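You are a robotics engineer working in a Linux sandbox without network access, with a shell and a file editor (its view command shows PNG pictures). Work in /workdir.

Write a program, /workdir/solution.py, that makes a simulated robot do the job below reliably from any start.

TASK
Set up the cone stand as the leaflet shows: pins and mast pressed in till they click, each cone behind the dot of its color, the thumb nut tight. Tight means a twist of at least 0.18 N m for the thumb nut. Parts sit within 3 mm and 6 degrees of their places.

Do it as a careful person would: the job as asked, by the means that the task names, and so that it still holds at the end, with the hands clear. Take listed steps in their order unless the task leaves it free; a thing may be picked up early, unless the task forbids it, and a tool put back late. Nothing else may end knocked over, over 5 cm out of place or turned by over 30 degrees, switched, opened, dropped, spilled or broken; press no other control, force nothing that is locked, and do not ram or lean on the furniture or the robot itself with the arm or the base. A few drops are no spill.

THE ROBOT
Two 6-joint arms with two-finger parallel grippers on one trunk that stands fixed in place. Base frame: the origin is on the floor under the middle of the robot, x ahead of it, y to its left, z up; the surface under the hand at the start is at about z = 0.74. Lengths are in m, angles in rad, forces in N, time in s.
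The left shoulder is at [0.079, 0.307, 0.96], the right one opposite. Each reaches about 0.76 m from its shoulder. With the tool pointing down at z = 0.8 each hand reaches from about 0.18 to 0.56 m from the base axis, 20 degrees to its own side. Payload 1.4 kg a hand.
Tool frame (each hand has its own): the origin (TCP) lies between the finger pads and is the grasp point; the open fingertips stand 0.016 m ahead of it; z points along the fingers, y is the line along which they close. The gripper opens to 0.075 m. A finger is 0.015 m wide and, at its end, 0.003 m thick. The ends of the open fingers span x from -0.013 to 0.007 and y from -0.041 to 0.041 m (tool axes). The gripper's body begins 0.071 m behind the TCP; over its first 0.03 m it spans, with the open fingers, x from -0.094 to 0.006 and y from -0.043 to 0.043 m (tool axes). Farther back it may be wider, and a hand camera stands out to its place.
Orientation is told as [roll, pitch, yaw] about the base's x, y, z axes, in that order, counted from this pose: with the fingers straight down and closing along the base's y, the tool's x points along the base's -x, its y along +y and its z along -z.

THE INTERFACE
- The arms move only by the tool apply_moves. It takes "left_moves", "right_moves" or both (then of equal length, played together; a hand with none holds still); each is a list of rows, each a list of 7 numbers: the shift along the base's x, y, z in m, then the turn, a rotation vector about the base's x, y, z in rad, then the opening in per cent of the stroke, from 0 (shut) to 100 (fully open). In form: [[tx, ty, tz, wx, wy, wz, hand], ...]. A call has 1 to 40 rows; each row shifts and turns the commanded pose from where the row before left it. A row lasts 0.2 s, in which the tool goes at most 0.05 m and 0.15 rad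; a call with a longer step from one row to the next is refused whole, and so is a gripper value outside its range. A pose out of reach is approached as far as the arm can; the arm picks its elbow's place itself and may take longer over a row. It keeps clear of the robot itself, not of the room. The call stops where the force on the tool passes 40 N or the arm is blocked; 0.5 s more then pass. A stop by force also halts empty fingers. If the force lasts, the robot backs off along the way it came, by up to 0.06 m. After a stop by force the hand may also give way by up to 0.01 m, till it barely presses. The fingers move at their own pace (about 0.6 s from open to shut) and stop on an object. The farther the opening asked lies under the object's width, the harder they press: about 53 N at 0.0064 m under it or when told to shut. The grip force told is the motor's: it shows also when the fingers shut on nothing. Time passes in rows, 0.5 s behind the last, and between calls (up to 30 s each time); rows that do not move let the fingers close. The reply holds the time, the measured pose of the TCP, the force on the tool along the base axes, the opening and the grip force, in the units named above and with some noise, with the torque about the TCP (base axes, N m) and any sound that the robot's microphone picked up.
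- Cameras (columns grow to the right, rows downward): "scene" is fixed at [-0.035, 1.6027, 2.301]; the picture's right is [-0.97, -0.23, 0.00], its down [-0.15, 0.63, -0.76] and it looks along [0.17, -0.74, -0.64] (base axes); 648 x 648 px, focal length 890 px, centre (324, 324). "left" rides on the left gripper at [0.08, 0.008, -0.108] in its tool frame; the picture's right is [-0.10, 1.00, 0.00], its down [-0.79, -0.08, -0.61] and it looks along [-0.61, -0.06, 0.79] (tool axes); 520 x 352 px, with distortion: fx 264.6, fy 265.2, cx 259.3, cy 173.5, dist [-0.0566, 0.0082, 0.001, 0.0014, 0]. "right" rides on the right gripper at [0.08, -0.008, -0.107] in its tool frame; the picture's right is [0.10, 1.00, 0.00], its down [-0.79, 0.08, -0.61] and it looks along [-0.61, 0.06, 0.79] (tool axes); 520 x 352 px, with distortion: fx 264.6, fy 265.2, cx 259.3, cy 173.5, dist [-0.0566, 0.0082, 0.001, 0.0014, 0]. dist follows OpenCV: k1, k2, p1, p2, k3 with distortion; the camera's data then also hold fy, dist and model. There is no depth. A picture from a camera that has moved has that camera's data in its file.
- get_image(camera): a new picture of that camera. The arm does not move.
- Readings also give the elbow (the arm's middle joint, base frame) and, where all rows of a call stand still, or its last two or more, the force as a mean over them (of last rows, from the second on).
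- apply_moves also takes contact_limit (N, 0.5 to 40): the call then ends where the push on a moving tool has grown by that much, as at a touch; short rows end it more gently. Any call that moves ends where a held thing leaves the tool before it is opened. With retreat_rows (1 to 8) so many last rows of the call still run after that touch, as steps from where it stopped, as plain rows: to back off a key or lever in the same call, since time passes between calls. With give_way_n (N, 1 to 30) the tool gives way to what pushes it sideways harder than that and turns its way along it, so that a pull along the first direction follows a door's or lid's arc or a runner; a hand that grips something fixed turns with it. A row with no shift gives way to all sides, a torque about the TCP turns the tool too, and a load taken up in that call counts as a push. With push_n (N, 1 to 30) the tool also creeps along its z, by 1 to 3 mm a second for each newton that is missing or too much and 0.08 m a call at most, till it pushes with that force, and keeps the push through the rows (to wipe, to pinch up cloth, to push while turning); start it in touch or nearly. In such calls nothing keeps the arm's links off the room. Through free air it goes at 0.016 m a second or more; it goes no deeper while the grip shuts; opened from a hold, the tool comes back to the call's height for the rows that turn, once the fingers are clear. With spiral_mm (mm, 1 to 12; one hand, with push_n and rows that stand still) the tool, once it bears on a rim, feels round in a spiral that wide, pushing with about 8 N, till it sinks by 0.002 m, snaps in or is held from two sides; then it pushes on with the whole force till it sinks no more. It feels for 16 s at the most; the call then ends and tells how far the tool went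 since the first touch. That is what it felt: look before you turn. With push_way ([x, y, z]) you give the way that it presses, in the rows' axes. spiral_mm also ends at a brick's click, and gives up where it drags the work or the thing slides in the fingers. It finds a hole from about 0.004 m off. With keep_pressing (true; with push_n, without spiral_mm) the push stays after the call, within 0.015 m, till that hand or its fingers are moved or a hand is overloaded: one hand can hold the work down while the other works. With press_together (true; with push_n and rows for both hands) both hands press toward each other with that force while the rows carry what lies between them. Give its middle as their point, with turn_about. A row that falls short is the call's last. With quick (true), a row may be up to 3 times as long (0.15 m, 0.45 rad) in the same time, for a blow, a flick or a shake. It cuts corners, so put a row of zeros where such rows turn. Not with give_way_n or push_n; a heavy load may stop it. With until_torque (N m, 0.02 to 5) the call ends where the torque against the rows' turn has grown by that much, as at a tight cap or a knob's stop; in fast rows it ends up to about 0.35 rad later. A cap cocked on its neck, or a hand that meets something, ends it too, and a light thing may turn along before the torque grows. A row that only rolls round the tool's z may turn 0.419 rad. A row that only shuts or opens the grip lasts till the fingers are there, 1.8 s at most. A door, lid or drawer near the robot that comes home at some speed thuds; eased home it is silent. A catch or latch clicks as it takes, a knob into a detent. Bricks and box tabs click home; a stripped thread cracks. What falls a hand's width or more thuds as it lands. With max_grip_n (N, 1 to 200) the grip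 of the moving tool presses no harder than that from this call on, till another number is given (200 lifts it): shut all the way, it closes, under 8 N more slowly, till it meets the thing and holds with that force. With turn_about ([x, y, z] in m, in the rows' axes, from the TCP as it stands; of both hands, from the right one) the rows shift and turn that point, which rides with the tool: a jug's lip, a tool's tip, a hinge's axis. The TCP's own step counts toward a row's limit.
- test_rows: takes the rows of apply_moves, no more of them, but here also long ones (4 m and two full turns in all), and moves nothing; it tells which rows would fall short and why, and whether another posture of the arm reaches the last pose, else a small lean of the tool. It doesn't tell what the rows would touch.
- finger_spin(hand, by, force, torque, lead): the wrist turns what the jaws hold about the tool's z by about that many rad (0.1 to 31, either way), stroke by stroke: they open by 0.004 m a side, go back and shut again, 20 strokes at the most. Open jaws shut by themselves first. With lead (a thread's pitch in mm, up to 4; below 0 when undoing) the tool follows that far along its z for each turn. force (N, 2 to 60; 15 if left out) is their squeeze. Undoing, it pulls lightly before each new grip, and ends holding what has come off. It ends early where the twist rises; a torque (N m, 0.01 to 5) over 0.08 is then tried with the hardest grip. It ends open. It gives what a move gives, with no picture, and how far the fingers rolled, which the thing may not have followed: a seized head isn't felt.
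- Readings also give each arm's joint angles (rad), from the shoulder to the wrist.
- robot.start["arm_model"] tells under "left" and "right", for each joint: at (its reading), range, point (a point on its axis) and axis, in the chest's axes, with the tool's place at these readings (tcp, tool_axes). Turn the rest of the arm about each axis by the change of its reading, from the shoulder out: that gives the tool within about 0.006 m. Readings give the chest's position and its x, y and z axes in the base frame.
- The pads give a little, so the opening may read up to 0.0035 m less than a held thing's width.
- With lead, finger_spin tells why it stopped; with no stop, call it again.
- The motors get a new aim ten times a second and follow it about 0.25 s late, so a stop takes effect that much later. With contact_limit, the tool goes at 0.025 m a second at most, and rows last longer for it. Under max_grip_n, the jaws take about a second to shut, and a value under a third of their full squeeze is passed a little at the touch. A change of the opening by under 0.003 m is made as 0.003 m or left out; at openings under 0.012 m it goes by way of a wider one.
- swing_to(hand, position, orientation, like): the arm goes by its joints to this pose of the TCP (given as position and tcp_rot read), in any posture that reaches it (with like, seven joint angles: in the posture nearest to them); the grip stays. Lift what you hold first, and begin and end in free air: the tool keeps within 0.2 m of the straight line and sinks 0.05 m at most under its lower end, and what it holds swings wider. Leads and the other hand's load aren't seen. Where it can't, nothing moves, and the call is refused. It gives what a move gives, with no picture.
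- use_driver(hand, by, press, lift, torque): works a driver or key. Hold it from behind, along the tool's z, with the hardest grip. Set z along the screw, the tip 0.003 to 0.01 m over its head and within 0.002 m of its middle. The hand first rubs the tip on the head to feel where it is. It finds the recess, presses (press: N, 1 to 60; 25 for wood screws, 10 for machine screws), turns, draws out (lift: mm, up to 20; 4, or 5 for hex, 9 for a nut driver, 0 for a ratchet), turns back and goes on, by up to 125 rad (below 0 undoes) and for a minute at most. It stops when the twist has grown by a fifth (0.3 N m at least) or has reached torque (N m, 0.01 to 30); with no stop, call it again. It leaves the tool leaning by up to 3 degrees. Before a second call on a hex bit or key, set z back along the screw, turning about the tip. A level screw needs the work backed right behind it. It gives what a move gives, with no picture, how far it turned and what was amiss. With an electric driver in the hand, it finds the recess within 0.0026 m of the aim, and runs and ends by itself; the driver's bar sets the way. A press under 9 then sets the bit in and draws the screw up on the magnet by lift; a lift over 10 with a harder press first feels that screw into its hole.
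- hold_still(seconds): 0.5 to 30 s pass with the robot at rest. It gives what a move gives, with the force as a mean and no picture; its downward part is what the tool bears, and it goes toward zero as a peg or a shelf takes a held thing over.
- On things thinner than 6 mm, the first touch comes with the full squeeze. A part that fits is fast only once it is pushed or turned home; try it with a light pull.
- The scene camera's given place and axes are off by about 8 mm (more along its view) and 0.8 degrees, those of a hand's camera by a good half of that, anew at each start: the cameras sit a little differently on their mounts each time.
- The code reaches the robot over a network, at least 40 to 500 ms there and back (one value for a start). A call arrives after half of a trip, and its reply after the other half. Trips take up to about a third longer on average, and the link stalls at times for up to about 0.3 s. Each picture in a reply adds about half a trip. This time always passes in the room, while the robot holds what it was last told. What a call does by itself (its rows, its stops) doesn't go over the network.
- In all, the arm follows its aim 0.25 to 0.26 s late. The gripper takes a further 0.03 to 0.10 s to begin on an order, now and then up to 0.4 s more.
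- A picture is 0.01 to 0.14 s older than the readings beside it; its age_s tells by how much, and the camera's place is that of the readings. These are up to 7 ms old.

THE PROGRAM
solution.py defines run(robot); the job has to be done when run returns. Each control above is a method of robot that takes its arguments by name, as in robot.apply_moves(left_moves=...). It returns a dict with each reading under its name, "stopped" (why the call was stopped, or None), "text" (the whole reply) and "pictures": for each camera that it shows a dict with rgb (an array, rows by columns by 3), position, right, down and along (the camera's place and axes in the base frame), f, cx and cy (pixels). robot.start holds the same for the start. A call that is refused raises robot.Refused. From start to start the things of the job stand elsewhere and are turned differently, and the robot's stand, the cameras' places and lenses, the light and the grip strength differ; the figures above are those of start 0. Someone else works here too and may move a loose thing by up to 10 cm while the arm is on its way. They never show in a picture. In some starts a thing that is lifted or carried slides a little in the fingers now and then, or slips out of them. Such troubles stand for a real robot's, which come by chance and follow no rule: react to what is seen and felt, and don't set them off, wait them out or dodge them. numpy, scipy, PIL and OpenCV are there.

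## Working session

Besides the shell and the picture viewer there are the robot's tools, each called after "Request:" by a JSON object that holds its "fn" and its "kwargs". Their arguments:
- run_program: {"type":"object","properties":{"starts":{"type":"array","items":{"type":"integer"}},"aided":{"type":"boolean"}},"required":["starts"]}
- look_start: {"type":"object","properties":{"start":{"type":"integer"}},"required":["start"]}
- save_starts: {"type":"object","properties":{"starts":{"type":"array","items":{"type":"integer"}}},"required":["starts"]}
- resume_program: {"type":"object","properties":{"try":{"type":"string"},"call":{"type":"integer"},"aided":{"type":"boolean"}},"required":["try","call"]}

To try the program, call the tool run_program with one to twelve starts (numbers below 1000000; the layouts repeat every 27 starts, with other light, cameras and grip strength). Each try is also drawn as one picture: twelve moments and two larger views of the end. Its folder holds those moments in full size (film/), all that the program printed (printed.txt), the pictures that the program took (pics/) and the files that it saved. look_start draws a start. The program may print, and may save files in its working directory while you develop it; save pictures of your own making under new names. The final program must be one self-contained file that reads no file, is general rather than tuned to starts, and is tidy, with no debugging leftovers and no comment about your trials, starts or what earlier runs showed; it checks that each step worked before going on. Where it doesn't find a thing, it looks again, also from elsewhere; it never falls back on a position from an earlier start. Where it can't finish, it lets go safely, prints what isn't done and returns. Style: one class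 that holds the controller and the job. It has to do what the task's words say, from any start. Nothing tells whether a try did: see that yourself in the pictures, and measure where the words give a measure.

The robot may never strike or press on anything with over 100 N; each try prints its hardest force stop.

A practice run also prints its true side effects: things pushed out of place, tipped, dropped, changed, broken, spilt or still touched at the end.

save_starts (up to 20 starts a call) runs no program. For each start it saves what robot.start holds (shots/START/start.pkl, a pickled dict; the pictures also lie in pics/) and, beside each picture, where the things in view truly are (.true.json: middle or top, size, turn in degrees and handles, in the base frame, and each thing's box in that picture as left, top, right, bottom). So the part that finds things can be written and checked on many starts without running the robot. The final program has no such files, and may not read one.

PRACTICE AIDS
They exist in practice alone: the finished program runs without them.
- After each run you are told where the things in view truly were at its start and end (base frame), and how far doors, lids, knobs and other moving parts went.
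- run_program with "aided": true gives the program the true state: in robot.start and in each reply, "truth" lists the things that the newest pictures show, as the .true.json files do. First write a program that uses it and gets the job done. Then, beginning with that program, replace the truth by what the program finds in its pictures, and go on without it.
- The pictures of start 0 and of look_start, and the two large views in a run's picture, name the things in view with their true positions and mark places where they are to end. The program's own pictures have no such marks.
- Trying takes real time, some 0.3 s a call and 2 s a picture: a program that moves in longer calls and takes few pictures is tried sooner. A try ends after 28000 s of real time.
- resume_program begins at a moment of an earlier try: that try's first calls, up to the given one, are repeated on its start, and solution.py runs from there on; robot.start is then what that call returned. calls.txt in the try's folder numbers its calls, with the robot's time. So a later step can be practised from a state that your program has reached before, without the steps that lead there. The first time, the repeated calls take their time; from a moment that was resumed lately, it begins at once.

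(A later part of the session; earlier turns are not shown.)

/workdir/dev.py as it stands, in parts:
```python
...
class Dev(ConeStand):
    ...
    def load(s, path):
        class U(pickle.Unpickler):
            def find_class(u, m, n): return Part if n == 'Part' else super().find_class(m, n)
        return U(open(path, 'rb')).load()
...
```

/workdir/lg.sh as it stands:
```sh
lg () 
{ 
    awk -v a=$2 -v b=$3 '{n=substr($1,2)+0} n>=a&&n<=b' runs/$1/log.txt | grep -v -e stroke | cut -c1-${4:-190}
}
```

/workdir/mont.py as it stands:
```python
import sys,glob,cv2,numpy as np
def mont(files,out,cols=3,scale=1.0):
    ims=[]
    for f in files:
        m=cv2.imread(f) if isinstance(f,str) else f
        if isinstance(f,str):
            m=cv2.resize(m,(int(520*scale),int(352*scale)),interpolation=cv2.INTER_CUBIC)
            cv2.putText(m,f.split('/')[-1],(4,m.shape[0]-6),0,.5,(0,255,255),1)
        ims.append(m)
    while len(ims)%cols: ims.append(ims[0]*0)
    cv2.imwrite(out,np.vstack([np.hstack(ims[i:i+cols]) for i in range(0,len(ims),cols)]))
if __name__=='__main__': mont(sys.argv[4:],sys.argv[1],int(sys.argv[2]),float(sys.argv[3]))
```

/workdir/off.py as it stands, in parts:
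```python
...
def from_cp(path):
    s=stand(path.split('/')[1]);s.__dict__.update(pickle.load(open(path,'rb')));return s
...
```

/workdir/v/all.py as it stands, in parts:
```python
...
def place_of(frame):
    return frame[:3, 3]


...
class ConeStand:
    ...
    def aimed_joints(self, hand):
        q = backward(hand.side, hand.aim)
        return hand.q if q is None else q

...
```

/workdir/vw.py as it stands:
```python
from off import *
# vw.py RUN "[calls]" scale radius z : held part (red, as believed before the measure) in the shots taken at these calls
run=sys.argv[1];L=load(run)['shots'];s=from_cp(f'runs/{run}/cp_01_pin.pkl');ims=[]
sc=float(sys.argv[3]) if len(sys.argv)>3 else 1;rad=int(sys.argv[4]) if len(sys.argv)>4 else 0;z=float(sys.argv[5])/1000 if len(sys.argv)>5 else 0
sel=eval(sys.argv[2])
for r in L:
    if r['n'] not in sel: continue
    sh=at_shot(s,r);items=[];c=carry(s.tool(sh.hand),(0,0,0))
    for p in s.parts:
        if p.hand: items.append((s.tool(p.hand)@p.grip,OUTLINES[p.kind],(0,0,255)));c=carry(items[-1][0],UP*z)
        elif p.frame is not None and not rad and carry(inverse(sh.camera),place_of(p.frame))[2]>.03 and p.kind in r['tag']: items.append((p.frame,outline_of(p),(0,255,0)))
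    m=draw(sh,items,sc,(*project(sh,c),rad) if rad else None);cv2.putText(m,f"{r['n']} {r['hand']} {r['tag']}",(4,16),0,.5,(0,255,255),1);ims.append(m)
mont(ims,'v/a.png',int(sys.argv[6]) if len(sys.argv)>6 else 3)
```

```bash
cd /workdir; . lg.sh; lg 024_start2 560 860 170
```

```text
[561 t949] measure mast [1, 0, 0] [0.89, 0.96] grip [ 2.1  1.6 -0.6 -0.  -0.  -0.1]
[561 t949]     at [ 0.6  2.7 -2.2] ERR [ 0.5  1.3 -4.2] tilt 0.3/0
[562 t952]   press 9 w0.0 aim -3.2 at [-2.  -1.3 -4.8] rot [-0.2  0.4  0.2] F [ 7.1 -3.6 12.1]
[563 t953]   press 15 w0.0 aim -5.8 at [-2.5 -1.9 -6.6] rot [-0.3  0.5  0. ] F [ 6.7 -2.9 16.2]
[564 t954]    >> heard: snap
[564 t954]   press 20 w0.0 aim -7.6 at [-2.9 -4.1 -9.2] rot [-0.6  0.5 -0.1] F [ 1.3 -1.  20.7]
[565 t956]   press 0 w0.0 aim -1.0 at [ 0.4  0.7 -3.2] rot [-0.2 -0.1  0.2] F [-11.1   6.2  -7.9]
[569 t959] confirm mast [0, 0] 0.89 [1.1 0.8 0.  0.2 0.1 3.6]
[569 t959]   placed ERR [-0.2 -0.5  0. ] tilt 0.0/0
[569 t959] checkpoint 14_bar call 569 cpu 116
[569 t959] GRASP bar  left az 270 lean 23 follow 0.5 roll 0 ease 0.74 [ 269.7 -131.2  738.8] yaw 11.2 tilt 9.6
[573 t971]   fit sight bar 0.81 d [ 1.8 -3.7  0.1] z 738.9 tilt 14.6
[575 t974]   fit sight bar 0.77 d [ 2.  -8.5  0.4] z 739.3 tilt 17.4
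[577 t976]   fit sight bar 0.70 d [-0.6 -1.   2. ] z 741.3 tilt 25.2
[577 t976] TROUBLE RuntimeError('there is no room to take the bar that way') ['fit_next:1901', 'take:1636', 'grasp:2047', 'grasp:1623', 'sight:1652']
[577 t976] recover
[585 t994] GRASP bar  left az 270 lean 15 follow 1 roll -17 ease 0.36 [ 272.9 -144.4  741.3] yaw 11.6 tilt 25.2
[588 t999]   fit sight bar 0.81 d [-1.8 15.3  4.6] z 745.9 tilt 14.9
[590 t1001]   fit sight bar 0.96 d [0.1 2.2 4.4] z 750.3 tilt 12.7
[592 t1003]   fit sight bar 0.92 d [-0.3  0.5  1.2] z 751.5 tilt 12.9
[595 t1008]   shut 25.2
[597 t1010]    wide [0.68] [0.68] [ 0.   0.2  0.1 -0.  -0.2 -0. ]
[597 t1010] measure bar [0] [0.68] grip [ 1.7  6.4  6.3  1.1 -6.  -1.1]
[597 t1010] DELIVER bar None [268.   8. 740.] yaw 0.0 tilt 0.0
[598 t1013]   lookouts []
[599 t1013]    wide [0.7] [0.7] [-0.1  0.6  0.4 -0.1  0.6  0. ]
[599 t1013] measure bar [0] [0.7] grip [-1.5 -1.1 -2.   1.   5.5 -0.1]
[599 t1013]     at [-1.2 -2.4 30.7] ERR [-0.   3.   7.7] tilt 5.8/13
[604 t1022]    wide [0.77] [0.76] [ 0. -0.  0. -0. -0. -0.]
[604 t1022] measure bar [0] [0.77] grip [ 1.4 -1.7 -0.8 -0.7 -8.7  0.3]
[604 t1022]     at [ 0.1 -3.5  9. ] ERR [0.3 1.2 4.9] tilt 8.4/17
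[607 t1029] measure bar [0] [0.94] grip [-0.6 -2.   0.3 -1.5  1.9  1. ]
[607 t1029]     at [-0.6 -5.5  6.3] ERR [-1.   0.4  2.3] tilt 3.1/2
[608 t1031]   press 0 w0.0 aim -1.7 at [-1.8 -7.2  5.9] rot [-1.9  0.9 -0.2] F [ 1.9 -0.3 19.4]
[609 t1033]   press 2 w0.8 aim -2.1 at [-2.1 -6.5  5. ] rot [-1.7  0.5 -0.3] F [-3.5  5.5 21.2]
[612 t1035]   fit confirm bar 0.81 d [ -2.8 -12.4   0.5] z 740.5 tilt 5.9
[612 t1035]   placed ERR [-3.  -6.6 -3.5] tilt 5.9/2
[612 t1035] checkpoint 15_bar call 612 cpu 123
[612 t1035] GRASP bar  left az 270 lean 30 follow 1 roll 0 ease 0.75 [265.2  -4.4 740.5] yaw -0.1 tilt 5.9
[615 t1039]   fit sight bar 0.95 d [4.3 2.8 5.9] z 746.4 tilt 3.2
[617 t1041]   fit sight bar 0.97 d [-2.7 -0.3  1.2] z 747.6 tilt 3.1
[619 t1043]   fit sight bar 0.93 d [-0.9 -0.5  0.8] z 748.4 tilt 5.2
[622 t1047]   shut 22.1
[624 t1049] measure bar [0] [0.9] grip [ 0.5  2.1 -0.6 -0.2 -2.3 -0. ]
[624 t1049] DELIVER bar mast [461.2  83.4 923. ] yaw 8.5 tilt 0.0
[625 t1054]   lookouts [array([ -81.4, -278.4,  135.2]), array([-334.6,  -81.6,  160.6])]
[630 t1063]   fit measure mast 0.80 d [ 2.9 -1.  -0.8] z 760.2 tilt 0.2
[630 t1063]    wide [0.87, 0.82] [0.86, 0.82] [ 0.   0.   0.   0.  -0.4  0. ]
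[630 t1063] measure bar [1, 1, 0] [0.87, 0.82] grip [-0.9 -1.7 -0.7  0.7  0.7 -0.5]
[630 t1063]     at [-0.9  0.2 61. ] ERR [ 2.9 -0.9 -1.8] tilt 1.2/1
[638 t1078]   fit measure mast 0.81 d [1.1 1.4 0.6] z 760.8 tilt 0.0
[638 t1078]    wide [0.85, 0.82] [0.86, 0.82] [ 0.   0.  -0.   0.  -0.1 -0. ]
[638 t1078] measure bar [1, 1, 0] [0.85, 0.82] grip [ 2.7  1.  -1.6  0.   0.4  0.1]
[638 t1078]     at [ 2.1  1.2 28. ] ERR [ 4.7  0.1 -2.2] tilt 0.7/1
[644 t1088]   fit measure mast 0.86 d [-1.2 -0.2 -1.1] z 759.8 tilt 0.0
[644 t1088]    wide [0.86, 0.65] [0.86, 0.66] [ 0.  -0.2  0.  -0.  -0.6 -0. ]
[644 t1088] measure bar [1, 1, 0] [0.86, 0.65] grip [-6.5 -4.7  5.   0.1  0.6  0.1]
[644 t1088]     at [-5.  -4.7 36.6] ERR [-1.  -4.6  2.3] tilt 0.8/1
[649 t1097]   fit measure mast 0.83 d [-0.7  0.2 -0.6] z 759.2 tilt 0.2
[649 t1097]    wide [0.85, 0.6] [0.87, 0.6] [ 0.1  0.1 -0.1 -0.   0.5 -0. ]
[649 t1097] measure bar [1, 1, 0] [0.85, 0.6] grip [-2.1  1.1  1.1 -0.2  1.  -0.2]
[649 t1097]     at [-1.4  1.1 33.5] ERR [-3.3 -3.6  3.7] tilt 1.0/2
[655 t1107]   fit measure mast 0.86 d [-0.8 -0.7 -0.6] z 758.6 tilt 0.0
[655 t1107]    wide [0.84, 0.54] [0.88, 0.55] [-0.2  0.1 -0.  -0.   1.2  0. ]
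[655 t1107] measure bar [1, 1, 0] [0.84, 0.54] grip [ 6.1  3.2 -2.4 -0.1 -1.8 -0.1]
[655 t1107]     at [ 7.5  4.1 31.4] ERR [ 1.9 -0.6  1. ] tilt 2.0/3
[656 t1111]   press 0 w0.0 aim 23.4 at [ 4.4  1.2 29.3] rot [-0.5 -1.7  0. ] F [-3.1  2.6  1.5]
[660 t1115]   fit measure mast 0.84 d [2.7 2.  0.5] z 759.1 tilt 0.2
[660 t1115]    wide [0.86, 0.75] [0.7, 0.75] [ 0.1  0.6  0.   0.2 -0.1  0.2]
[660 t1115] measure bar [1, 1, 0] [0.86, 0.75] grip [ 2.7  0.8  0.9 -0.1  0.7  0.2]
[660 t1115]     at [ 4.3 -1.2 29.7] ERR [ 2.4 -2.9 -0.2] tilt 1.1/2
[666 t1125]   fit measure mast 0.85 d [ 0.8 -0.5  0.2] z 759.2 tilt 0.1
[666 t1125]    wide [0.89, 0.82] [0.9, 0.82] [-0.  -0.1  0.  -0.  -0.2 -0. ]
[666 t1125] measure bar [1, 1, 0] [0.89, 0.82] grip [-1.4 -1.6 -3.2  0.3  1.  -0.1]
[666 t1125]     at [-2.  -0.8 26.4] ERR [ 3.2 -1.7 -1.4] tilt 1.0/1
[673 t1138]   fit measure mast 0.83 d [-1.9 -0.7 -0.3] z 759.0 tilt 0.2
[673 t1138]    wide [0.88, 0.61] [0.86, 0.58] [-0.   0.5  0.1 -0.  -1.7 -0. ]
[673 t1138] measure bar [1, 1, 0] [0.88, 0.61] grip [-7.7 -3.2  6.7 -0.1  1.5 -0.1]
[673 t1138]     at [-5.1 -1.8 36.6] ERR [-3.7 -4.7  4.6] tilt 1.1/2
[681 t1152]   fit measure mast 0.83 d [-0.8 -0.1 -0.9] z 758.1 tilt 0.1
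[681 t1152]    wide [0.86, 0.59] [0.85, 0.61] [ 0.   0.2 -0.   0.  -0.3 -0. ]
[681 t1152] measure bar [1, 1, 0] [0.86, 0.59] grip [ 0.5  1.2 -0.4  0.1 -0.2  0.1]
[681 t1152]     at [ 0.8  2.4 35.2] ERR [-3.4 -3.9  3.3] tilt 0.6/3
[688 t1164]   fit measure mast 0.81 d [ 2.1  2.8 -0.8] z 757.3 tilt 0.1
[688 t1164]    wide [0.88, 0.69] [0.89, 0.71] [ 0.   0.   0.   0.  -0.3  0. ]
[688 t1164] measure bar [1, 1, 0] [0.88, 0.69] grip [ 3.3 -1.7 -1.1 -0.  -1.1  0. ]
[688 t1164]     at [ 0.4 -4.6 33.9] ERR [-0.4 -6.6  2.2] tilt 1.1/3
[689 t1168]   press 0 w0.0 aim 25.9 at [ 1.1 -4.3 32.9] rot [-1.5 -0.7 -0.3] F [0.1 0.7 8.8]
[693 t1172]   fit measure mast 0.84 d [ 0.2 -0.8 -0.7] z 756.6 tilt 0.2
[693 t1172]    wide [0.46, 0.59] [0.38, 0.39] [-0.1  2.3  0.6  1.4  0.7  0.9]
[693 t1172] measure bar [1, 1, 0] [0.46, 0.59] grip [-1.5 -6.   1.9  0.5  0.8  0.7]
[693 t1172]     at [-0.9 -9.6 35.8] ERR [ -1.3 -12.5   3.3] tilt 1.0/3
[701 t1186]   fit measure mast 0.84 d [ 0.5 -0.8 -0.1] z 756.4 tilt 0.2
[701 t1186]    wide [0.48, 0.72] [0.19, 0.77] [ 0.7  3.3 -0.2 -0.6 -1.9 -0.8]
[701 t1186] measure bar [1, 1, 0] [0.48, 0.72] grip [ 2.3  0.6 -1.2 -0.3 -1.6  0. ]
[701 t1186]     at [ 2.9 -2.8 34.1] ERR [ 0.6 -8.9  1.5] tilt 2.6/4
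[709 t1200]   fit measure mast 0.81 d [0.9 0.2 0.7] z 757.1 tilt 0.3
[709 t1200]    wide [0.42, 0.7] [0.45, 0.67] [ 0.3 -6.2 -0.  -0.2 -0.8 -0.2]
[709 t1200] measure bar [1, 1, 0] [0.42, 0.7] grip [-0.2  5.6 -1.5  0.2  1.4  0.4]
[709 t1200]     at [ 1.9  3.5 32.3] ERR [ 0.5 -4.   0.4] tilt 0.5/2
[717 t1214]   fit measure mast 0.84 d [-1.2 -0.   0.7] z 757.8 tilt 0.3
[717 t1214]    wide [0.44, 0.65] [0.44, 0.65] [0. 0. 0. 0. 0. 0.]
[717 t1214] measure bar [1, 1, 0] [0.44, 0.65] grip [-1.9 -1.9  2.8 -0.  -1.2 -0.1]
[717 t1214]     at [ 0.4  0.9 34. ] ERR [-1.6 -7.6  2.8] tilt 1.8/3
[718 t1218]   press 0 w0.0 aim 26.0 at [ 0.3  0.5 33.5] rot [-0.2 -0.6  0.1] F [-7.2  1.7  6. ]
[719 t1220]   press 2 w0.8 aim 25.5 at [-1.  -1.  31.9] rot [-0.6 -0.4 -0.2] F [-2.8  2.  11.3]
[723 t1224]   fit measure mast 0.87 d [-0.9 -0.4 -0. ] z 757.8 tilt 0.2
[723 t1224]    wide [0.42, 0.32] [0.25, 0.75] [-0.5 -2.3  2.3 -1.7 -2.1 -0.4]
[723 t1224] measure bar [1, 1, 0] [0.25, 0.75] grip [ 3.6  3.7  0.8 -0.8 -0.9 -0.6]
[723 t1224]     at [ 3.3  3.4 32.6] ERR [-0.2 -4.3  1.4] tilt 2.1/2
[731 t1238]   fit measure mast 0.89 d [ 0.  -0.3  0.2] z 757.9 tilt 0.2
[731 t1238]    wide [0.47, 0.62] [0.47, 0.72] [-0.3  2.5  0.1 -0.  -0.6  0. ]
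[731 t1238] measure bar [1, 1, 0] [0.47, 0.62] grip [-1.8 -3.  -0.5  0.8  1.2  0.4]
[731 t1238]     at [ 1.  -1.1 33.6] ERR [-1.  -9.5  2.5] tilt 1.2/1
[738 t1250]   fit measure mast 0.88 d [1.4 0.7 0.7] z 758.6 tilt 0.2
[738 t1250]    wide [0.46, 0.69] [0.41, 0.7] [-0.3  5.3  0.2  0.4  1.2  0.4]
[738 t1250] measure bar [1, 1, 0] [0.46, 0.69] grip [ 2.7 -0.3 -0.6 -0.1 -0.7  0.2]
[738 t1250]     at [ 1.8 -1.9 32.3] ERR [ 1.1 -9.3  1.9] tilt 1.0/2
[746 t1265]   fit measure mast 0.82 d [ 0.4 -0.7  0.1] z 758.7 tilt 0.3
[746 t1265]    wide [0.45, 0.82] [0.79, 0.83] [ 0.7 -0.4 -0.4 -0.4 -0.3 -0.6]
[746 t1265] measure bar [1, 1, 0] [0.79, 0.83] grip [ 3.5  7.4 -5.  -0.6  0.4 -0.7]
[746 t1265]     at [ 5.5  6.4 27.2] ERR [ 5.6 -0.5 -3. ] tilt 0.6/1
[754 t1280]   fit measure mast 0.83 d [0.4 1.1 0.9] z 759.7 tilt 0.5
[754 t1280]    wide [0.18, 0.72] [0.17, 0.73] [-0.1  0.2  0.   0.1  0.4  0.1]
[754 t1280] measure bar [1, 1, 0] [0.18, 0.72] grip [-1.8 -0.5  4.   0.8 -1.3  0.7]
[754 t1280]     at [ 0.5  1.7 31.3] ERR [ 2.6 -3.2  1.9] tilt 2.3/1
[755 t1284]   press 0 w0.0 aim 23.3 at [ 0.2  1.3 29.5] rot [-0.3 -0.5  0.3] F [-0.8  3.2 11.6]
[756 t1286]   press 2 w0.8 aim 21.5 at [-0.1  0.6 29.3] rot [-0.9 -0.3  0. ] F [-1.1  3.8 14.1]
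[760 t1289]   fit measure mast 0.86 d [ 0.2  0.8 -0.2] z 759.5 tilt 0.6
[760 t1289]    wide [0.21, 0.21] [0.49, 0.26] [-6.5  1.1 -1.2 21.3  2.5 -0.4]
[760 t1289] measure bar [1, 1, 0] [0.49, 0.26] grip [ 0.3  1.  -6.6 19.5  4.2 -1. ]
[760 t1289]     at [-3.9 -0.2 13.8] ERR [ 2.6 -5.  -8.3] tilt 20.0/1
[768 t1308]   fit measure mast 0.88 d [ 0.6 -0.3 -0.4] z 759.1 tilt 0.6
[768 t1308]    wide [0.44, 0.14] [0.79, 0.8] [  3.1   3.    1.3 -20.6  -0.3   0.6]
[768 t1308] measure bar [1, 1, 0] [0.79, 0.8] grip [  2.1   1.    2.9 -20.2  -1.5  -0.4]
[768 t1308]     at [-7.2  3.9 27.1] ERR [ 5.8  0.5 -2.3] tilt 19.0/19
[776 t1326]   fit measure mast 0.84 d [-2.6 -0.2 -0.3] z 758.8 tilt 0.6
[776 t1326]    wide [0.23, 0.5] [0.13, 0.27] [-4.   9.4  0.8  4.7  0.7 -1. ]
[776 t1326] measure bar [1, 1, 0] [0.23, 0.5] grip [ 4.2 -0.7 -4.1  0.1 -1.4  0.1]
[776 t1326]     at [ 5.5 -0.  26. ] ERR [11.2  1.4 -4.2] tilt 1.8/2
[782 t1338]   fit measure mast 0.79 d [-3.5 -1.1 -0.4] z 758.3 tilt 0.3
[782 t1338]    wide [0.21, 0.58] [0.09, 0.75] [-15.5  -8.1   7.9   0.1   2.6   0.1]
[782 t1338] measure bar [1, 1, 0] [0.21, 0.58] grip [ 3.3  4.7  0.2  0.1 -3.4  0.1]
[782 t1338]     at [ 5.4  4.7 30. ] ERR [13.5  6.7 -4.6] tilt 3.7/1
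[788 t1349]   fit measure mast 0.78 d [ 0.2 -0.7 -0.2] z 758.2 tilt 0.2
[788 t1349]    wide [0.21, 0.59] [0.08, 0.74] [-17.1  -5.3   2.6   0.1  20.    0.2]
[788 t1349] measure bar [1, 1, 0] [0.21, 0.59] grip [ 0.9  1.  -1.5  0.   0.4  0.1]
[788 t1349]     at [-0.6  1.6 29.7] ERR [14.9  6.9 -6.1] tilt 0.5/3
[789 t1354]   press 0 w0.0 aim 21.7 at [-2.4 -2.2 22. ] rot [-0.3 -0.  -0. ] F [ 7.4 -2.8  1.8]
[790 t1356]   press 0 w0.0 aim -3.0 at [ 0.5 -5.3  8.1] rot [-1.8 -0.7 -0.3] F [-4.8  1.2  2.2]
[791 t1357]   press 0 w0.0 aim -3.0 at [ 0.9 -5.5  8.2] rot [-1.8 -0.8 -0.3] F [ 3.  -1.6  7.5]
[795 t1361]   fit measure mast 0.83 d [ 3.5 -0.   0. ] z 758.2 tilt 0.3
[795 t1361]    wide [0.22, 0.83] [0.44, 0.27] [ 5.9 12.7  2.5 19.  -4.   3.8]
[795 t1361] measure bar [1, 0, 0] [0.22, 0.83] grip [-10.8  -8.4   7.7  -0.3   5.8  -0.2]
[795 t1361]     at [-14.4 -12.7  15.6] ERR [ 5.1 -1.2 -1.4] tilt 5.4/3
[801 t1374]   fit measure mast 0.86 d [-3.2 -0.4  0.3] z 758.5 tilt 0.1
[801 t1374]    wide [0.22, 0.62] [0.12, 0.43] [-14.8  -2.9  -0.5  -0.3  11.4  -0.8]
[801 t1374] measure bar [1, 1, 0] [0.22, 0.62] grip [12.8  6.7 -6.3  0.4 -7.   0.1]
[801 t1374]     at [15.1  8.6 24.5] ERR [15.8  6.5 -5.1] tilt 6.9/3
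[808 t1388]   fit measure mast 0.82 d [ 0.7  0.8 -0.3] z 758.2 tilt 0.1
[808 t1388]    wide [0.23, 0.54] [0.11, 0.35] [ 0.4 10.1 -3.9  2.4 -1.6 -0.4]
[808 t1388] measure bar [1, 1, 0] [0.23, 0.54] grip [-9.5 -5.3  4.7 -0.2  5.2 -0.2]
[808 t1388]     at [-10.   -5.2  33.9] ERR [ 7.5  0.2 -1.9] tilt 5.4/4
[813 t1398]   fit measure mast 0.84 d [-1.4 -1.1 -0.6] z 757.7 tilt 0.2
[813 t1398]    wide [0.22, 0.52] [0.08, 0.77] [-9.7 -0.2  3.9  0.1 -0.5 -0. ]
[813 t1398] measure bar [1, 1, 0] [0.22, 0.52] grip [ 1.  -1.8 -0.5 -0.1  1.   0.2]
[813 t1398]     at [ 2.5 -0.1 30.9] ERR [ 8.4 -1.  -3.4] tilt 1.2/1
[821 t1414]   fit measure mast 0.88 d [0.7 1.5 0.6] z 758.2 tilt 0.1
[821 t1414]    wide [0.22, 0.56] [0.1, 0.69] [-6.5 -2.6  2.8  0.2 -0.4  0.4]
[821 t1414] measure bar [1, 1, 0] [0.22, 0.56] grip [-3.2  3.   1.5  0.4  0.6 -0.1]
[821 t1414]     at [-3.8  2.6 31.9] ERR [ 5.1  0.7 -0.9] tilt 0.7/3
[822 t1418]   press 0 w0.0 aim 23.9 at [-0.2  0.6 21.8] rot [-0.4 -0.   0.3] F [ 0.7 -1.5  3.6]
[823 t1420]   press 0 w0.0 aim -3.0 at [-0.7 -1.7 17.5] rot [-1.1 -1.2 -0. ] F [-0.9  1.2 10.9]
[824 t1422]   press 2 w0.8 aim -3.0 at [ 0.4  0.3 17.1] rot [-1.3 -1.6  0.3] F [-8.7  3.7  6.4]
[825 t1424]   press 3 w1.6 aim -3.0 at [-0.6 -2.5 17.4] rot [-1.7 -1.4  0. ] F [-6.7  4.5  9.8]
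[826 t1426]   press 4 w2.4 aim -3.0 at [ 0.1 -0.3 16.6] rot [-1.8 -1.2  0.2] F [-5.8  1.5 12.4]
[830 t1430]   fit measure mast 0.91 d [-0.3 -0.5 -0.1] z 758.1 tilt 0.1
[830 t1430]    wide [0.21, 0.83] [0.22, 0.84] [ 0.   0.1 -0.1 -0.   0.6 -0.1]
[830 t1430] measure bar [1, 1, 0] [0.21, 0.83] grip [-4.1 -2.2  6.8 -0.7 -3.4 -0. ]
[830 t1430]     at [-3.4 -2.4 23.6] ERR [-0.5 -1.5  0.7] tilt 5.3/5
[836 t1442]   fit measure mast 0.83 d [ 1.7 -0.8 -0.1] z 758.0 tilt 0.1
[836 t1442]    wide [0.19, 0.6] [0.14, 0.31] [-9.   0.  -0.3 -3.1  7.6 -0.8]
[836 t1442] measure bar [1, 1, 0] [0.19, 0.6] grip [ 13.3   7.2 -11.7   0.3  -4.4  -0. ]
[836 t1442]     at [12.   6.6 16.6] ERR [14.2  5.3 -5.4] tilt 4.0/1
[841 t1452]   fit measure mast 0.80 d [-0.4 -0.4 -0.4] z 757.6 tilt 0.1
[841 t1452]    wide [0.2, 0.57] [0.33, 0.25] [-7.6 -4.  -1.5 21.3  5.3 -0.2]
[841 t1452] measure bar [1, 1, 0] [0.2, 0.57] grip [-1.5 -0.1  0.9  0.2  2.9  0. ]
[841 t1452]     at [-0.4 -0.3 32.1] ERR [13.5  5.6 -4.3] tilt 2.6/5
[842 t1455]   press 0 w0.0 aim 24.1 at [ 1.4  0.8 26.7] rot [ 0.3 -0.6  0.1] F [11.6 -5.5  5.7]
[843 t1457]   press 0 w0.0 aim 18.7 at [ 0.7 -1.  26.1] rot [-0.5 -0.8  0.1] F [ 9.1 -2.4  7.4]
[844 t1459]   press 2 w0.8 aim 18.1 at [ 0.5 -0.9 23.7] rot [-0.4 -0.7  0.1] F [-7.1  4.3  2.1]
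[845 t1460]   press 3 w1.6 aim 15.7 at [ 0.7 -1.3 23.4] rot [-0.3 -1.  -0.1] F [-7.4  3.8  4.8]
[846 t1462]   press 4 w2.4 aim 15.4 at [ 0.4 -0.7 22.9] rot [-1.1 -0.5  0.6] F [-5.8  3.4  5.9]
[850 t1467]   fit measure mast 0.85 d [-1.3 -0.1 -0.2] z 757.4 tilt 0.0
[850 t1467]    wide [0.21, 0.75] [0.2, 0.54] [10.6  7.4 -4.3 -0.1 -1.9 -0.3]
[850 t1467] measure bar [1, 1, 0] [0.21, 0.75] grip [-11.6  -5.7   9.1  -0.2   3.1   0.2]
[850 t1467]     at [-10.7  -6.1  32.8] ERR [-0.3 -2.7  1.2] tilt 2.7/2
[855 t1476]   fit measure mast 0.86 d [ 0.5  1.5 -0.4] z 757.0 tilt 0.1
[855 t1476]    wide [0.22, 0.51] [0.11, 0.52] [-5.4  2.3  0.5  1.3  1.3  0.5]
[855 t1476] measure bar [1, 1, 0] [0.22, 0.51] grip [ 6.   1.4 -6.   0.2  0.4 -0.1]
[855 t1476]     at [ 6.3  1.4 25.7] ERR [ 7.5  1.9 -2.3] tilt 0.7/1
```

```bash
cd /workdir; python3 vw.py 024_start2 "list(range(626,645))" 1.2 0 0 3
```

```text
(no output)
```

View /workdir/v/a.png

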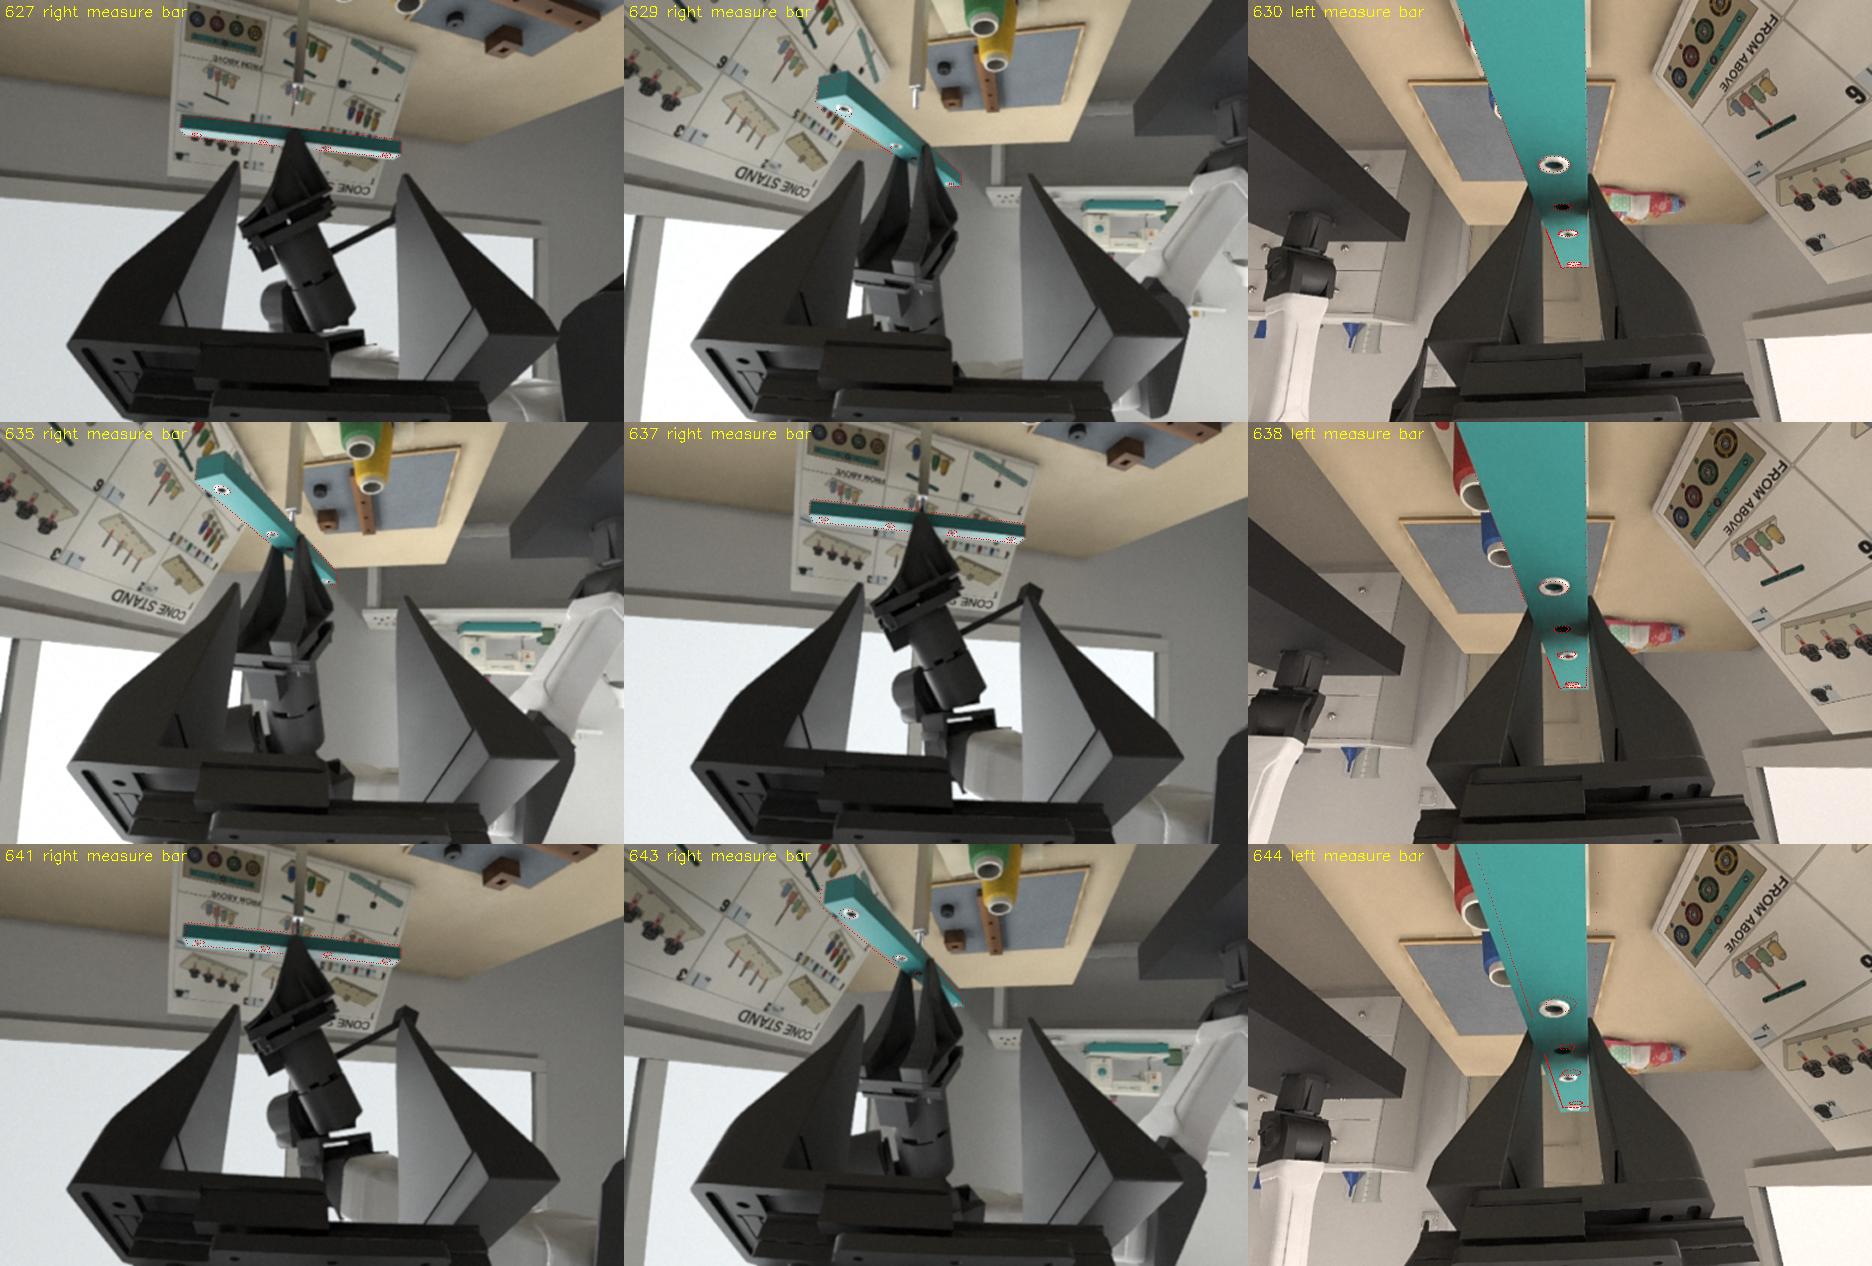

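```bash
cd /workdir; . lg.sh; lg 024_start0 428 460 150; echo; lg 024_start7 259 288 150; echo; lg 024_start16 240 270 150; echo; lg 024_start12 1050 1070 150; python3 - <<'E'
from off import *
for run,n in(('024_start0',439),('024_start7',268),('024_start16',250),('024_start12',1067)):
    L=pickle.load(open(f'runs/{run}/log.pkl','rb'))['calls']
    for k,name,r in L:
        if n-3<=k<=n+1 and name=='apply_moves': print(run,k,r['left_opening'],r['right_opening'],r['left_grip_force'],r['right_grip_force'])
E
```

```text
[428 t630] confirm holder [1, 1] 0.74 [-0.5 -0.  -1.7  0.4 -0.4  0.7]
[428 t630]   placed ERR [-0.  1.  0.] tilt 0.0/0
[428 t630] checkpoint 08_holder call 428 cpu 78
[428 t630] GRASP holder  right az 225 lean 35 follow 1 roll 0 ease 0.64 [277.3 221.  745.7] yaw -90.0 tilt 16.7
[432 t643]   fit sight holder 0.95 d [-1.3  0.8  7. ] z 752.7 tilt 16.6
[434 t645]   fit sight holder 0.95 d [ 0.5 -0.7  2. ] z 754.7 tilt 16.3
[436 t646]   fit sight holder 0.82 d [-0.5 -0.6 -0.2] z 754.5 tilt 16.1
[439 t650] TROUBLE RuntimeError('the fingers did not close on the holder') ['fit_next:1901', 'take:1636', 'grasp:2047', 'grasp:1631']
[439 t650] recover
[447 t667] GRASP holder  right az 225 lean 35 follow 1 roll 0 ease 0.65 [276.  220.4 754.5] yaw -93.6 tilt 16.1
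[451 t679]   fit sight holder 0.96 d [-2.7 -0.6 -1.4] z 753.2 tilt 14.8
[453 t680]   fit sight holder 0.91 d [-1.  -1.3 -0.6] z 752.6 tilt 14.4
[455 t682]   fit sight holder 0.78 d [ 0.5 -0.4  1. ] z 753.6 tilt 14.4
[458 t687]   shut 38.6
[460 t688]    wide [0.84] [0.83] [-4.9 -5.7 -2.6  1.8 -1.1  0.3]
[460 t688] measure holder [0] [0.84] grip [ 0.2  0.1 -0.3 -0.9  0.2 -1. ]
[460 t688] DELIVER holder base [ 398. -198.  761.] yaw -0.6 tilt 0.0

[259 t437] confirm holder [1, 1] 0.81 [ 2.  -1.1 -3.2  0.1  0.4  0. ]
[259 t437]   placed ERR [ 0.4 -0.3  0. ] tilt 0.0/0
[259 t437] checkpoint 06_holder call 259 cpu 51
[259 t437] GRASP holder  left az 120 lean 12 follow 1 roll 0 ease 0.96 [315.3 363.  741.3] yaw -90.4 tilt 0.7
[263 t451]   fit sight holder 0.98 d [ 5.2  2.2 -2. ] z 739.2 tilt 1.6
[265 t453]   fit sight holder 0.91 d [ 0.2 -0.3 -1.5] z 737.7 tilt 1.7
[267 t455]   fit sight holder 0.86 d [0.6 0.4 1.6] z 739.3 tilt 1.4
[268 t458] TROUBLE RuntimeError('the fingers did not close on the holder') ['fit_next:1901', 'take:1636', 'grasp:2047', 'grasp:1631']
[268 t458] recover
[276 t470] GRASP holder  left az 120 lean 12 follow 1 roll 0 ease 0.96 [321.2 365.3 739.3] yaw -91.3 tilt 1.4
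[279 t476]   fit sight holder 1.00 d [-4.3 -0.1 -0.7] z 738.6 tilt 1.3
[281 t478]   fit sight holder 0.92 d [ 1.5 -0.7  0.1] z 738.7 tilt 1.6
[283 t480]   fit sight holder 0.85 d [0.7 1.3 0.1] z 738.8 tilt 1.6
[284 t483]   shut 44.0
[286 t484]    wide [0.66] [0.96] [ 0.5 -1.2  1.5  1.4  0.6 -0.4]
[286 t484] measure holder [0] [0.96] grip [ 2.6 -4.6 -0.8  0.3  0.6  0.2]
[286 t484] DELIVER holder base [392.4 -23.1 761. ] yaw 1.8 tilt 0.0
[287 t492]   lookouts [array([-145.9, -250.6,  135.2])]

[240 t444] confirm holder [1, 1] 0.75 [ 0.7 -0.9 -0.9 -0.1 -0.5  0.4]
[240 t444]   placed ERR [-1.  0.  0.] tilt 0.0/0
[240 t444] checkpoint 06_holder call 240 cpu 47
[240 t444] GRASP holder  left az 75 lean 28 follow 1 roll 0 ease 0.80 [549.8 186.3 743.1] yaw -90.5 tilt 10.8
[244 t459]   fit sight holder 0.98 d [ 2.7  1.9 -0.8] z 742.4 tilt 11.0
[246 t462]   fit sight holder 0.99 d [0.1 0.2 0.7] z 743.0 tilt 10.8
[248 t464]   fit sight holder 0.94 d [-2.  -0.2 -0.1] z 742.9 tilt 11.1
[250 t468] TROUBLE RuntimeError('the fingers did not close on the holder') ['fit_next:1901', 'take:1636', 'grasp:2047', 'grasp:1631']
[250 t468] recover
[258 t484] GRASP holder  left az 75 lean 28 follow 1 roll 0 ease 0.80 [550.5 188.2 742.9] yaw -91.0 tilt 11.1
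[261 t492]   fit sight holder 0.96 d [ 1.7  0.2 -2.8] z 740.2 tilt 11.6
[263 t494]   fit sight holder 0.92 d [-0.3 -3.6  2.2] z 742.4 tilt 11.3
[265 t496]   fit sight holder 0.88 d [-1.3  0.5  0.5] z 742.9 tilt 11.6
[266 t499]   shut 38.7
[268 t501] measure holder [0] [0.85] grip [ 0.1 -1.1 -0.3 -0.1 -0.4 -1.5]
[268 t501] DELIVER holder base [404.2 122.1 761. ] yaw 0.1 tilt 0.0
[269 t506]   lookouts [array([-219.5, -189.5,  135.2])]

[1050 t1591]   press 25 w0.0 aim -9.5 at [ -7.2   8.6 -11.9] rot [ 1.7  0.9 -0.3] F [-0.7 -0.8 25.6]
[1051 t1592]    >> heard: snap
[1051 t1592]   press 30 w0.0 aim -12.9 at [ -5.6   9.7 -13.4] rot [ 1.8  0.5 -0.3] F [ 1.7 -2.1 33.5]
[1052 t1594]   press 0 w0.0 aim -1.0 at [ 0.9  2.1 -5.1] rot [ 0.3 -0.2 -0.1] F [-10.5   5.2  -9.7]
[1056 t1597] confirm mast [0, 1] 0.85 [-0.8  1.  -1.2  0.2  0.2 -0.7]
[1056 t1597]   placed ERR [-0.1 -0.3  0. ] tilt 0.0/0
[1056 t1597] checkpoint 14_bar call 1056 cpu 179
[1056 t1597] GRASP bar  right az 270 lean 15 follow 1 roll 0 ease 0.75 [ 287.3 -389.2  738.8] yaw -3.8 tilt 3.7
[1060 t1611]   fit sight bar 0.97 d [ 3.5 -4.6 -2.1] z 736.7 tilt 1.8
[1062 t1613]   fit sight bar 0.97 d [-0.3  0.9  0.9] z 737.5 tilt 0.7
[1064 t1615]   fit sight bar 0.94 d [-0.7 -0.2 -1. ] z 736.5 tilt 1.7
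[1067 t1620] TROUBLE RuntimeError('the fingers did not close on the bar') ['fit_next:1901', 'take:1636', 'grasp:2047', 'grasp:1631']
024_start0 437 0.0546 0.0622 0.1 0.0
024_start0 438 0.0546 0.0622 0.0 0.1
024_start0 439 0.0546 0.0493 0.2 26.0
024_start0 440 0.0546 0.0493 0.1 26.7
024_start7 266 0.0621 0.0248 0.1 0.1
024_start7 268 0.0494 0.0248 26.3 0.0
024_start7 269 0.0494 0.0248 26.1 0.1
024_start16 247 0.0617 0.075 0.1 0.1
024_start16 249 0.0617 0.075 0.1 0.0
024_start16 250 0.0495 0.075 28.8 0.1
024_start16 251 0.0495 0.075 28.3 0.0
024_start12 1065 0.0252 0.045 0.1 0.2
024_start12 1066 0.0252 0.0448 0.1 0.1
024_start12 1067 0.0252 0.0 0.1 5.6
```

```bash
cd /workdir; python3 vw.py 024_start12 "[1060,1062,1064]" 1.2 0 0 3; python3 - <<'E'
from off import *
L=pickle.load(open(f'runs/024_start12/log.pkl','rb'))
for k,name,r in L['calls']:
    if 1060<=k<=1068 and name=='apply_moves': print(k,r['right_position'],r['right_ft_force'],r['right_opening'])
for r in L['shots'][-4:]:
    print(r['n'],[ (t['centre'],t['yaw'],t['tilt'],t['size']) for t in r['truth'] if 'bar' in t['name']], place_of(r['tool']))
E
tail -5 runs/024_start12/printed.txt
```

```text
1061 [0.3117, -0.3741, 0.795] [-4.0, 1.1, 1.8] 0.0448
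1063 [0.3218, -0.3821, 0.7753] [-6.6, 5.6, 25.6] 0.045
1065 [0.3216, -0.3825, 0.7743] [-4.2, 4.8, 26.0] 0.045
1066 [0.3195, -0.3826, 0.772] [-0.1, 3.8, 31.8] 0.0448
1067 [0.31, -0.3843, 0.77] [-4.9, 3.0, 31.1] 0.0
1056 [([0.306, -0.376, 0.748], -91.0, 0, [0.244, 0.022, 0.016])] [ 0.4 -0.1  0.9]
1060 [([0.306, -0.376, 0.748], -91.0, 0, [0.244, 0.022, 0.016])] [ 0.3 -0.4  0.8]
1062 [([0.306, -0.376, 0.748], -91.0, 0, [0.244, 0.022, 0.016])] [ 0.3 -0.4  0.8]
1064 [([0.306, -0.376, 0.748], -91.0, 0, [0.244, 0.022, 0.016])] [ 0.3 -0.4  0.8]
Trouble: the left arm was stopped: stopped in row 1 (left hand): the arm was blocked; the commanded pose is now the measured one.
Trouble: the mast does not go in.
Trouble: the left arm was stopped: stopped in row 3 (left hand): the arm was blocked; the commanded pose is now the measured one.
Trouble: the left arm was stopped: stopped in row 3 (left hand): the arm was blocked; the commanded pose is now the measured one.
```

View /workdir/v/a.png

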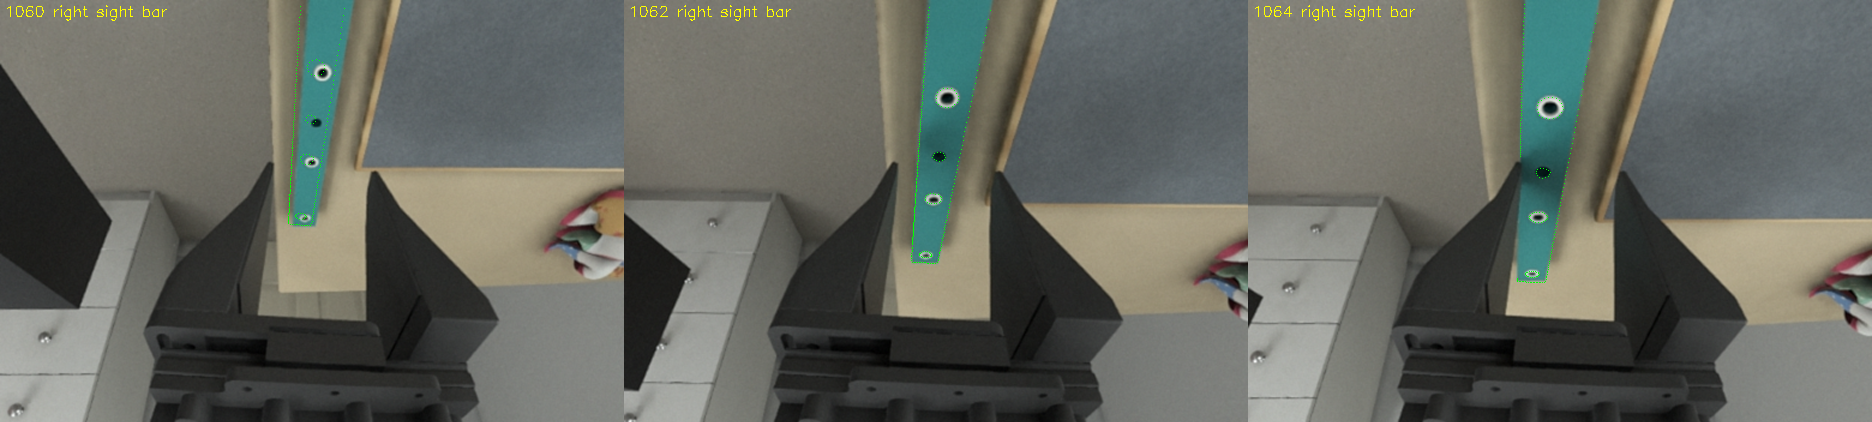

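```bash
cd /workdir; python3 - <<'E'
from off import *
np.set_printoptions(precision=4)
for run,ns in (('024_start12',(682,927,985)),('024_start1',(158,230))):
  L=pickle.load(open(f'runs/{run}/log.pkl','rb'))
  for n in ns:
    for k,name,r in L['calls']:
        if n-2<=k<=n+3 and name=='apply_moves': print(k,r['left_position'],r['right_position'],r['right_ft_force'])
    print()
s=from_cp('runs/024_start12/cp_14_bar.pkl')
for h in s.hands: print(h.name,h.sag*1000,h.lag*1000,(s.aimed_joints(h)-h.q)*1000)
s=from_cp('runs/024_start12/cp_13_mast.pkl')
for h in s.hands: print(h.name,h.sag*1000,h.lag*1000,(s.aimed_joints(h)-h.q)*1000)
E
sed -n 680,690p runs/024_start12/calls.txt | cut -c1-250
```

```text
680 [0.4575, 0.0343, 0.888] [0.4933, -0.1291, 0.9064] [-9.3, 0.7, -1.9]
681 [0.4581, 0.0355, 0.8864] [0.4934, -0.1292, 0.9064] [-8.2, 0.6, -2.0]
682 [0.4632, 0.0301, 0.896] [0.4937, -0.1288, 0.9067] [1.6, 0.1, 0.7]
683 [0.4631, 0.0301, 0.8961] [0.4936, -0.1288, 0.9067] [0.6, 0.1, 0.2]
684 [0.4631, 0.0301, 0.8961] [0.4937, -0.129, 0.9067] [1.3, 0.7, -0.4]
685 [0.4631, 0.03, 0.8961] [0.2566, -0.4439, 1.0382] [3.3, -0.8, 2.7]

925 [0.4525, 0.1568, 0.9177] [0.3967, -0.0267, 0.9643] [4.2, 1.1, 1.7]
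926 [0.4525, 0.1587, 0.917] [0.3966, -0.0267, 0.9643] [4.4, 2.6, 1.8]
927 [0.4568, 0.1545, 0.9245] [0.3968, -0.0268, 0.9637] [-0.3, -0.1, -1.0]
928 [0.4569, 0.1547, 0.9247] [0.3967, -0.0268, 0.9638] [0.1, 0.1, -0.7]
929 [0.4569, 0.1547, 0.9247] [0.3967, -0.0268, 0.9638] [0.3, -0.2, 0.7]
930 [0.4569, 0.1547, 0.9247] [0.2568, -0.4432, 1.0305] [1.9, -1.6, 1.5]

983 [0.4508, 0.1563, 0.9171] [0.3977, -0.0281, 0.9651] [5.2, 1.9, 0.9]
984 [0.4502, 0.1571, 0.9165] [0.3977, -0.0281, 0.9651] [4.4, 1.8, 1.4]
985 [0.456, 0.1525, 0.924] [0.3978, -0.0283, 0.9646] [-0.4, -0.6, -0.8]
986 [0.4556, 0.153, 0.9242] [0.3978, -0.0283, 0.9647] [-0.1, 0.5, -0.4]
987 [0.4556, 0.153, 0.9242] [0.3978, -0.0283, 0.9647] [-0.9, -0.2, 0.4]
988 [0.4556, 0.153, 0.9242] [0.2596, -0.4467, 1.0294] [2.4, -1.0, 3.0]

156 [0.402, -0.1771, 0.8132] [0.3036, -0.3092, 0.8793] [-1.1, -0.2, 1.3]
157 [0.4037, -0.173, 0.8101] [0.3036, -0.3093, 0.8793] [0.0, 0.1, 1.1]
158 [0.4046, -0.177, 0.8138] [0.3035, -0.3093, 0.8793] [0.0, 0.0, -0.2]
159 [0.4047, -0.1769, 0.8141] [0.3035, -0.3093, 0.8792] [0.7, 0.4, -0.3]
160 [0.4047, -0.1769, 0.8141] [0.3035, -0.3094, 0.8792] [0.0, -0.3, 0.2]
161 [0.4047, -0.177, 0.8143] [0.2406, -0.4504, 1.0316] [-0.8, 3.7, -6.2]

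229 [0.4037, -0.178, 0.8131] [0.3102, -0.3075, 0.8821] [-0.7, -0.3, 2.0]
230 [0.4052, -0.1789, 0.8144] [0.3101, -0.3078, 0.8821] [-0.5, -0.1, 0.4]
231 [0.4053, -0.1788, 0.8145] [0.3101, -0.308, 0.8818] [0.3, -0.1, -0.1]
232 [0.4053, -0.1788, 0.8145] [0.3101, -0.3081, 0.8818] [0.5, -0.1, -0.3]
233 [0.4053, -0.1787, 0.8145] [0.2412, -0.4488, 1.0287] [0.4, 0.9, -3.1]

left [  2.7793 -12.9741 -13.5601 -22.27    -6.1046   2.9298] [ 3.928  13.7158 13.5782 15.0909 13.5891  4.7061] [  8.8938 -24.0729 -28.7415  -4.8574   7.8816   9.0311]
right [  1.1484 -43.3294  38.8208 -41.1569   1.2332  25.5555] [ 8.0632  6.5     5.      5.     16.      5.9955] [  9.269  -48.043   32.1465 -39.5707  21.6673  30.855 ]
left [-1.1559  5.1332 -6.2233 -6.5241 -3.2533  0.2141] [ 5.4737 13.7267  9.1425  5.5953  7.1696  5.9415] [  4.1346  18.7185 -16.4975   0.6945 -10.5438  -4.9607]
right [  2.7773 -11.2131   8.63    -5.8933   1.6615   4.279 ] [ 3.7281 13.8557  5.4854  8.1793  8.503   6.1598] [  0.0979 -23.478    1.2031   3.1194  -7.0722   0.253 ]
680 1046.9 s apply_moves
681 1048.2 s apply_moves
682 1049.0 s apply_moves
683 1050.0 s apply_moves
684 1050.9 s apply_moves
685 1056.6 s apply_moves
686 1057.7 s apply_moves
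687 1060.7 s apply_moves
688 1066.1 s apply_moves
689 1069.6 s apply_moves
690 1069.7 s get_image
```

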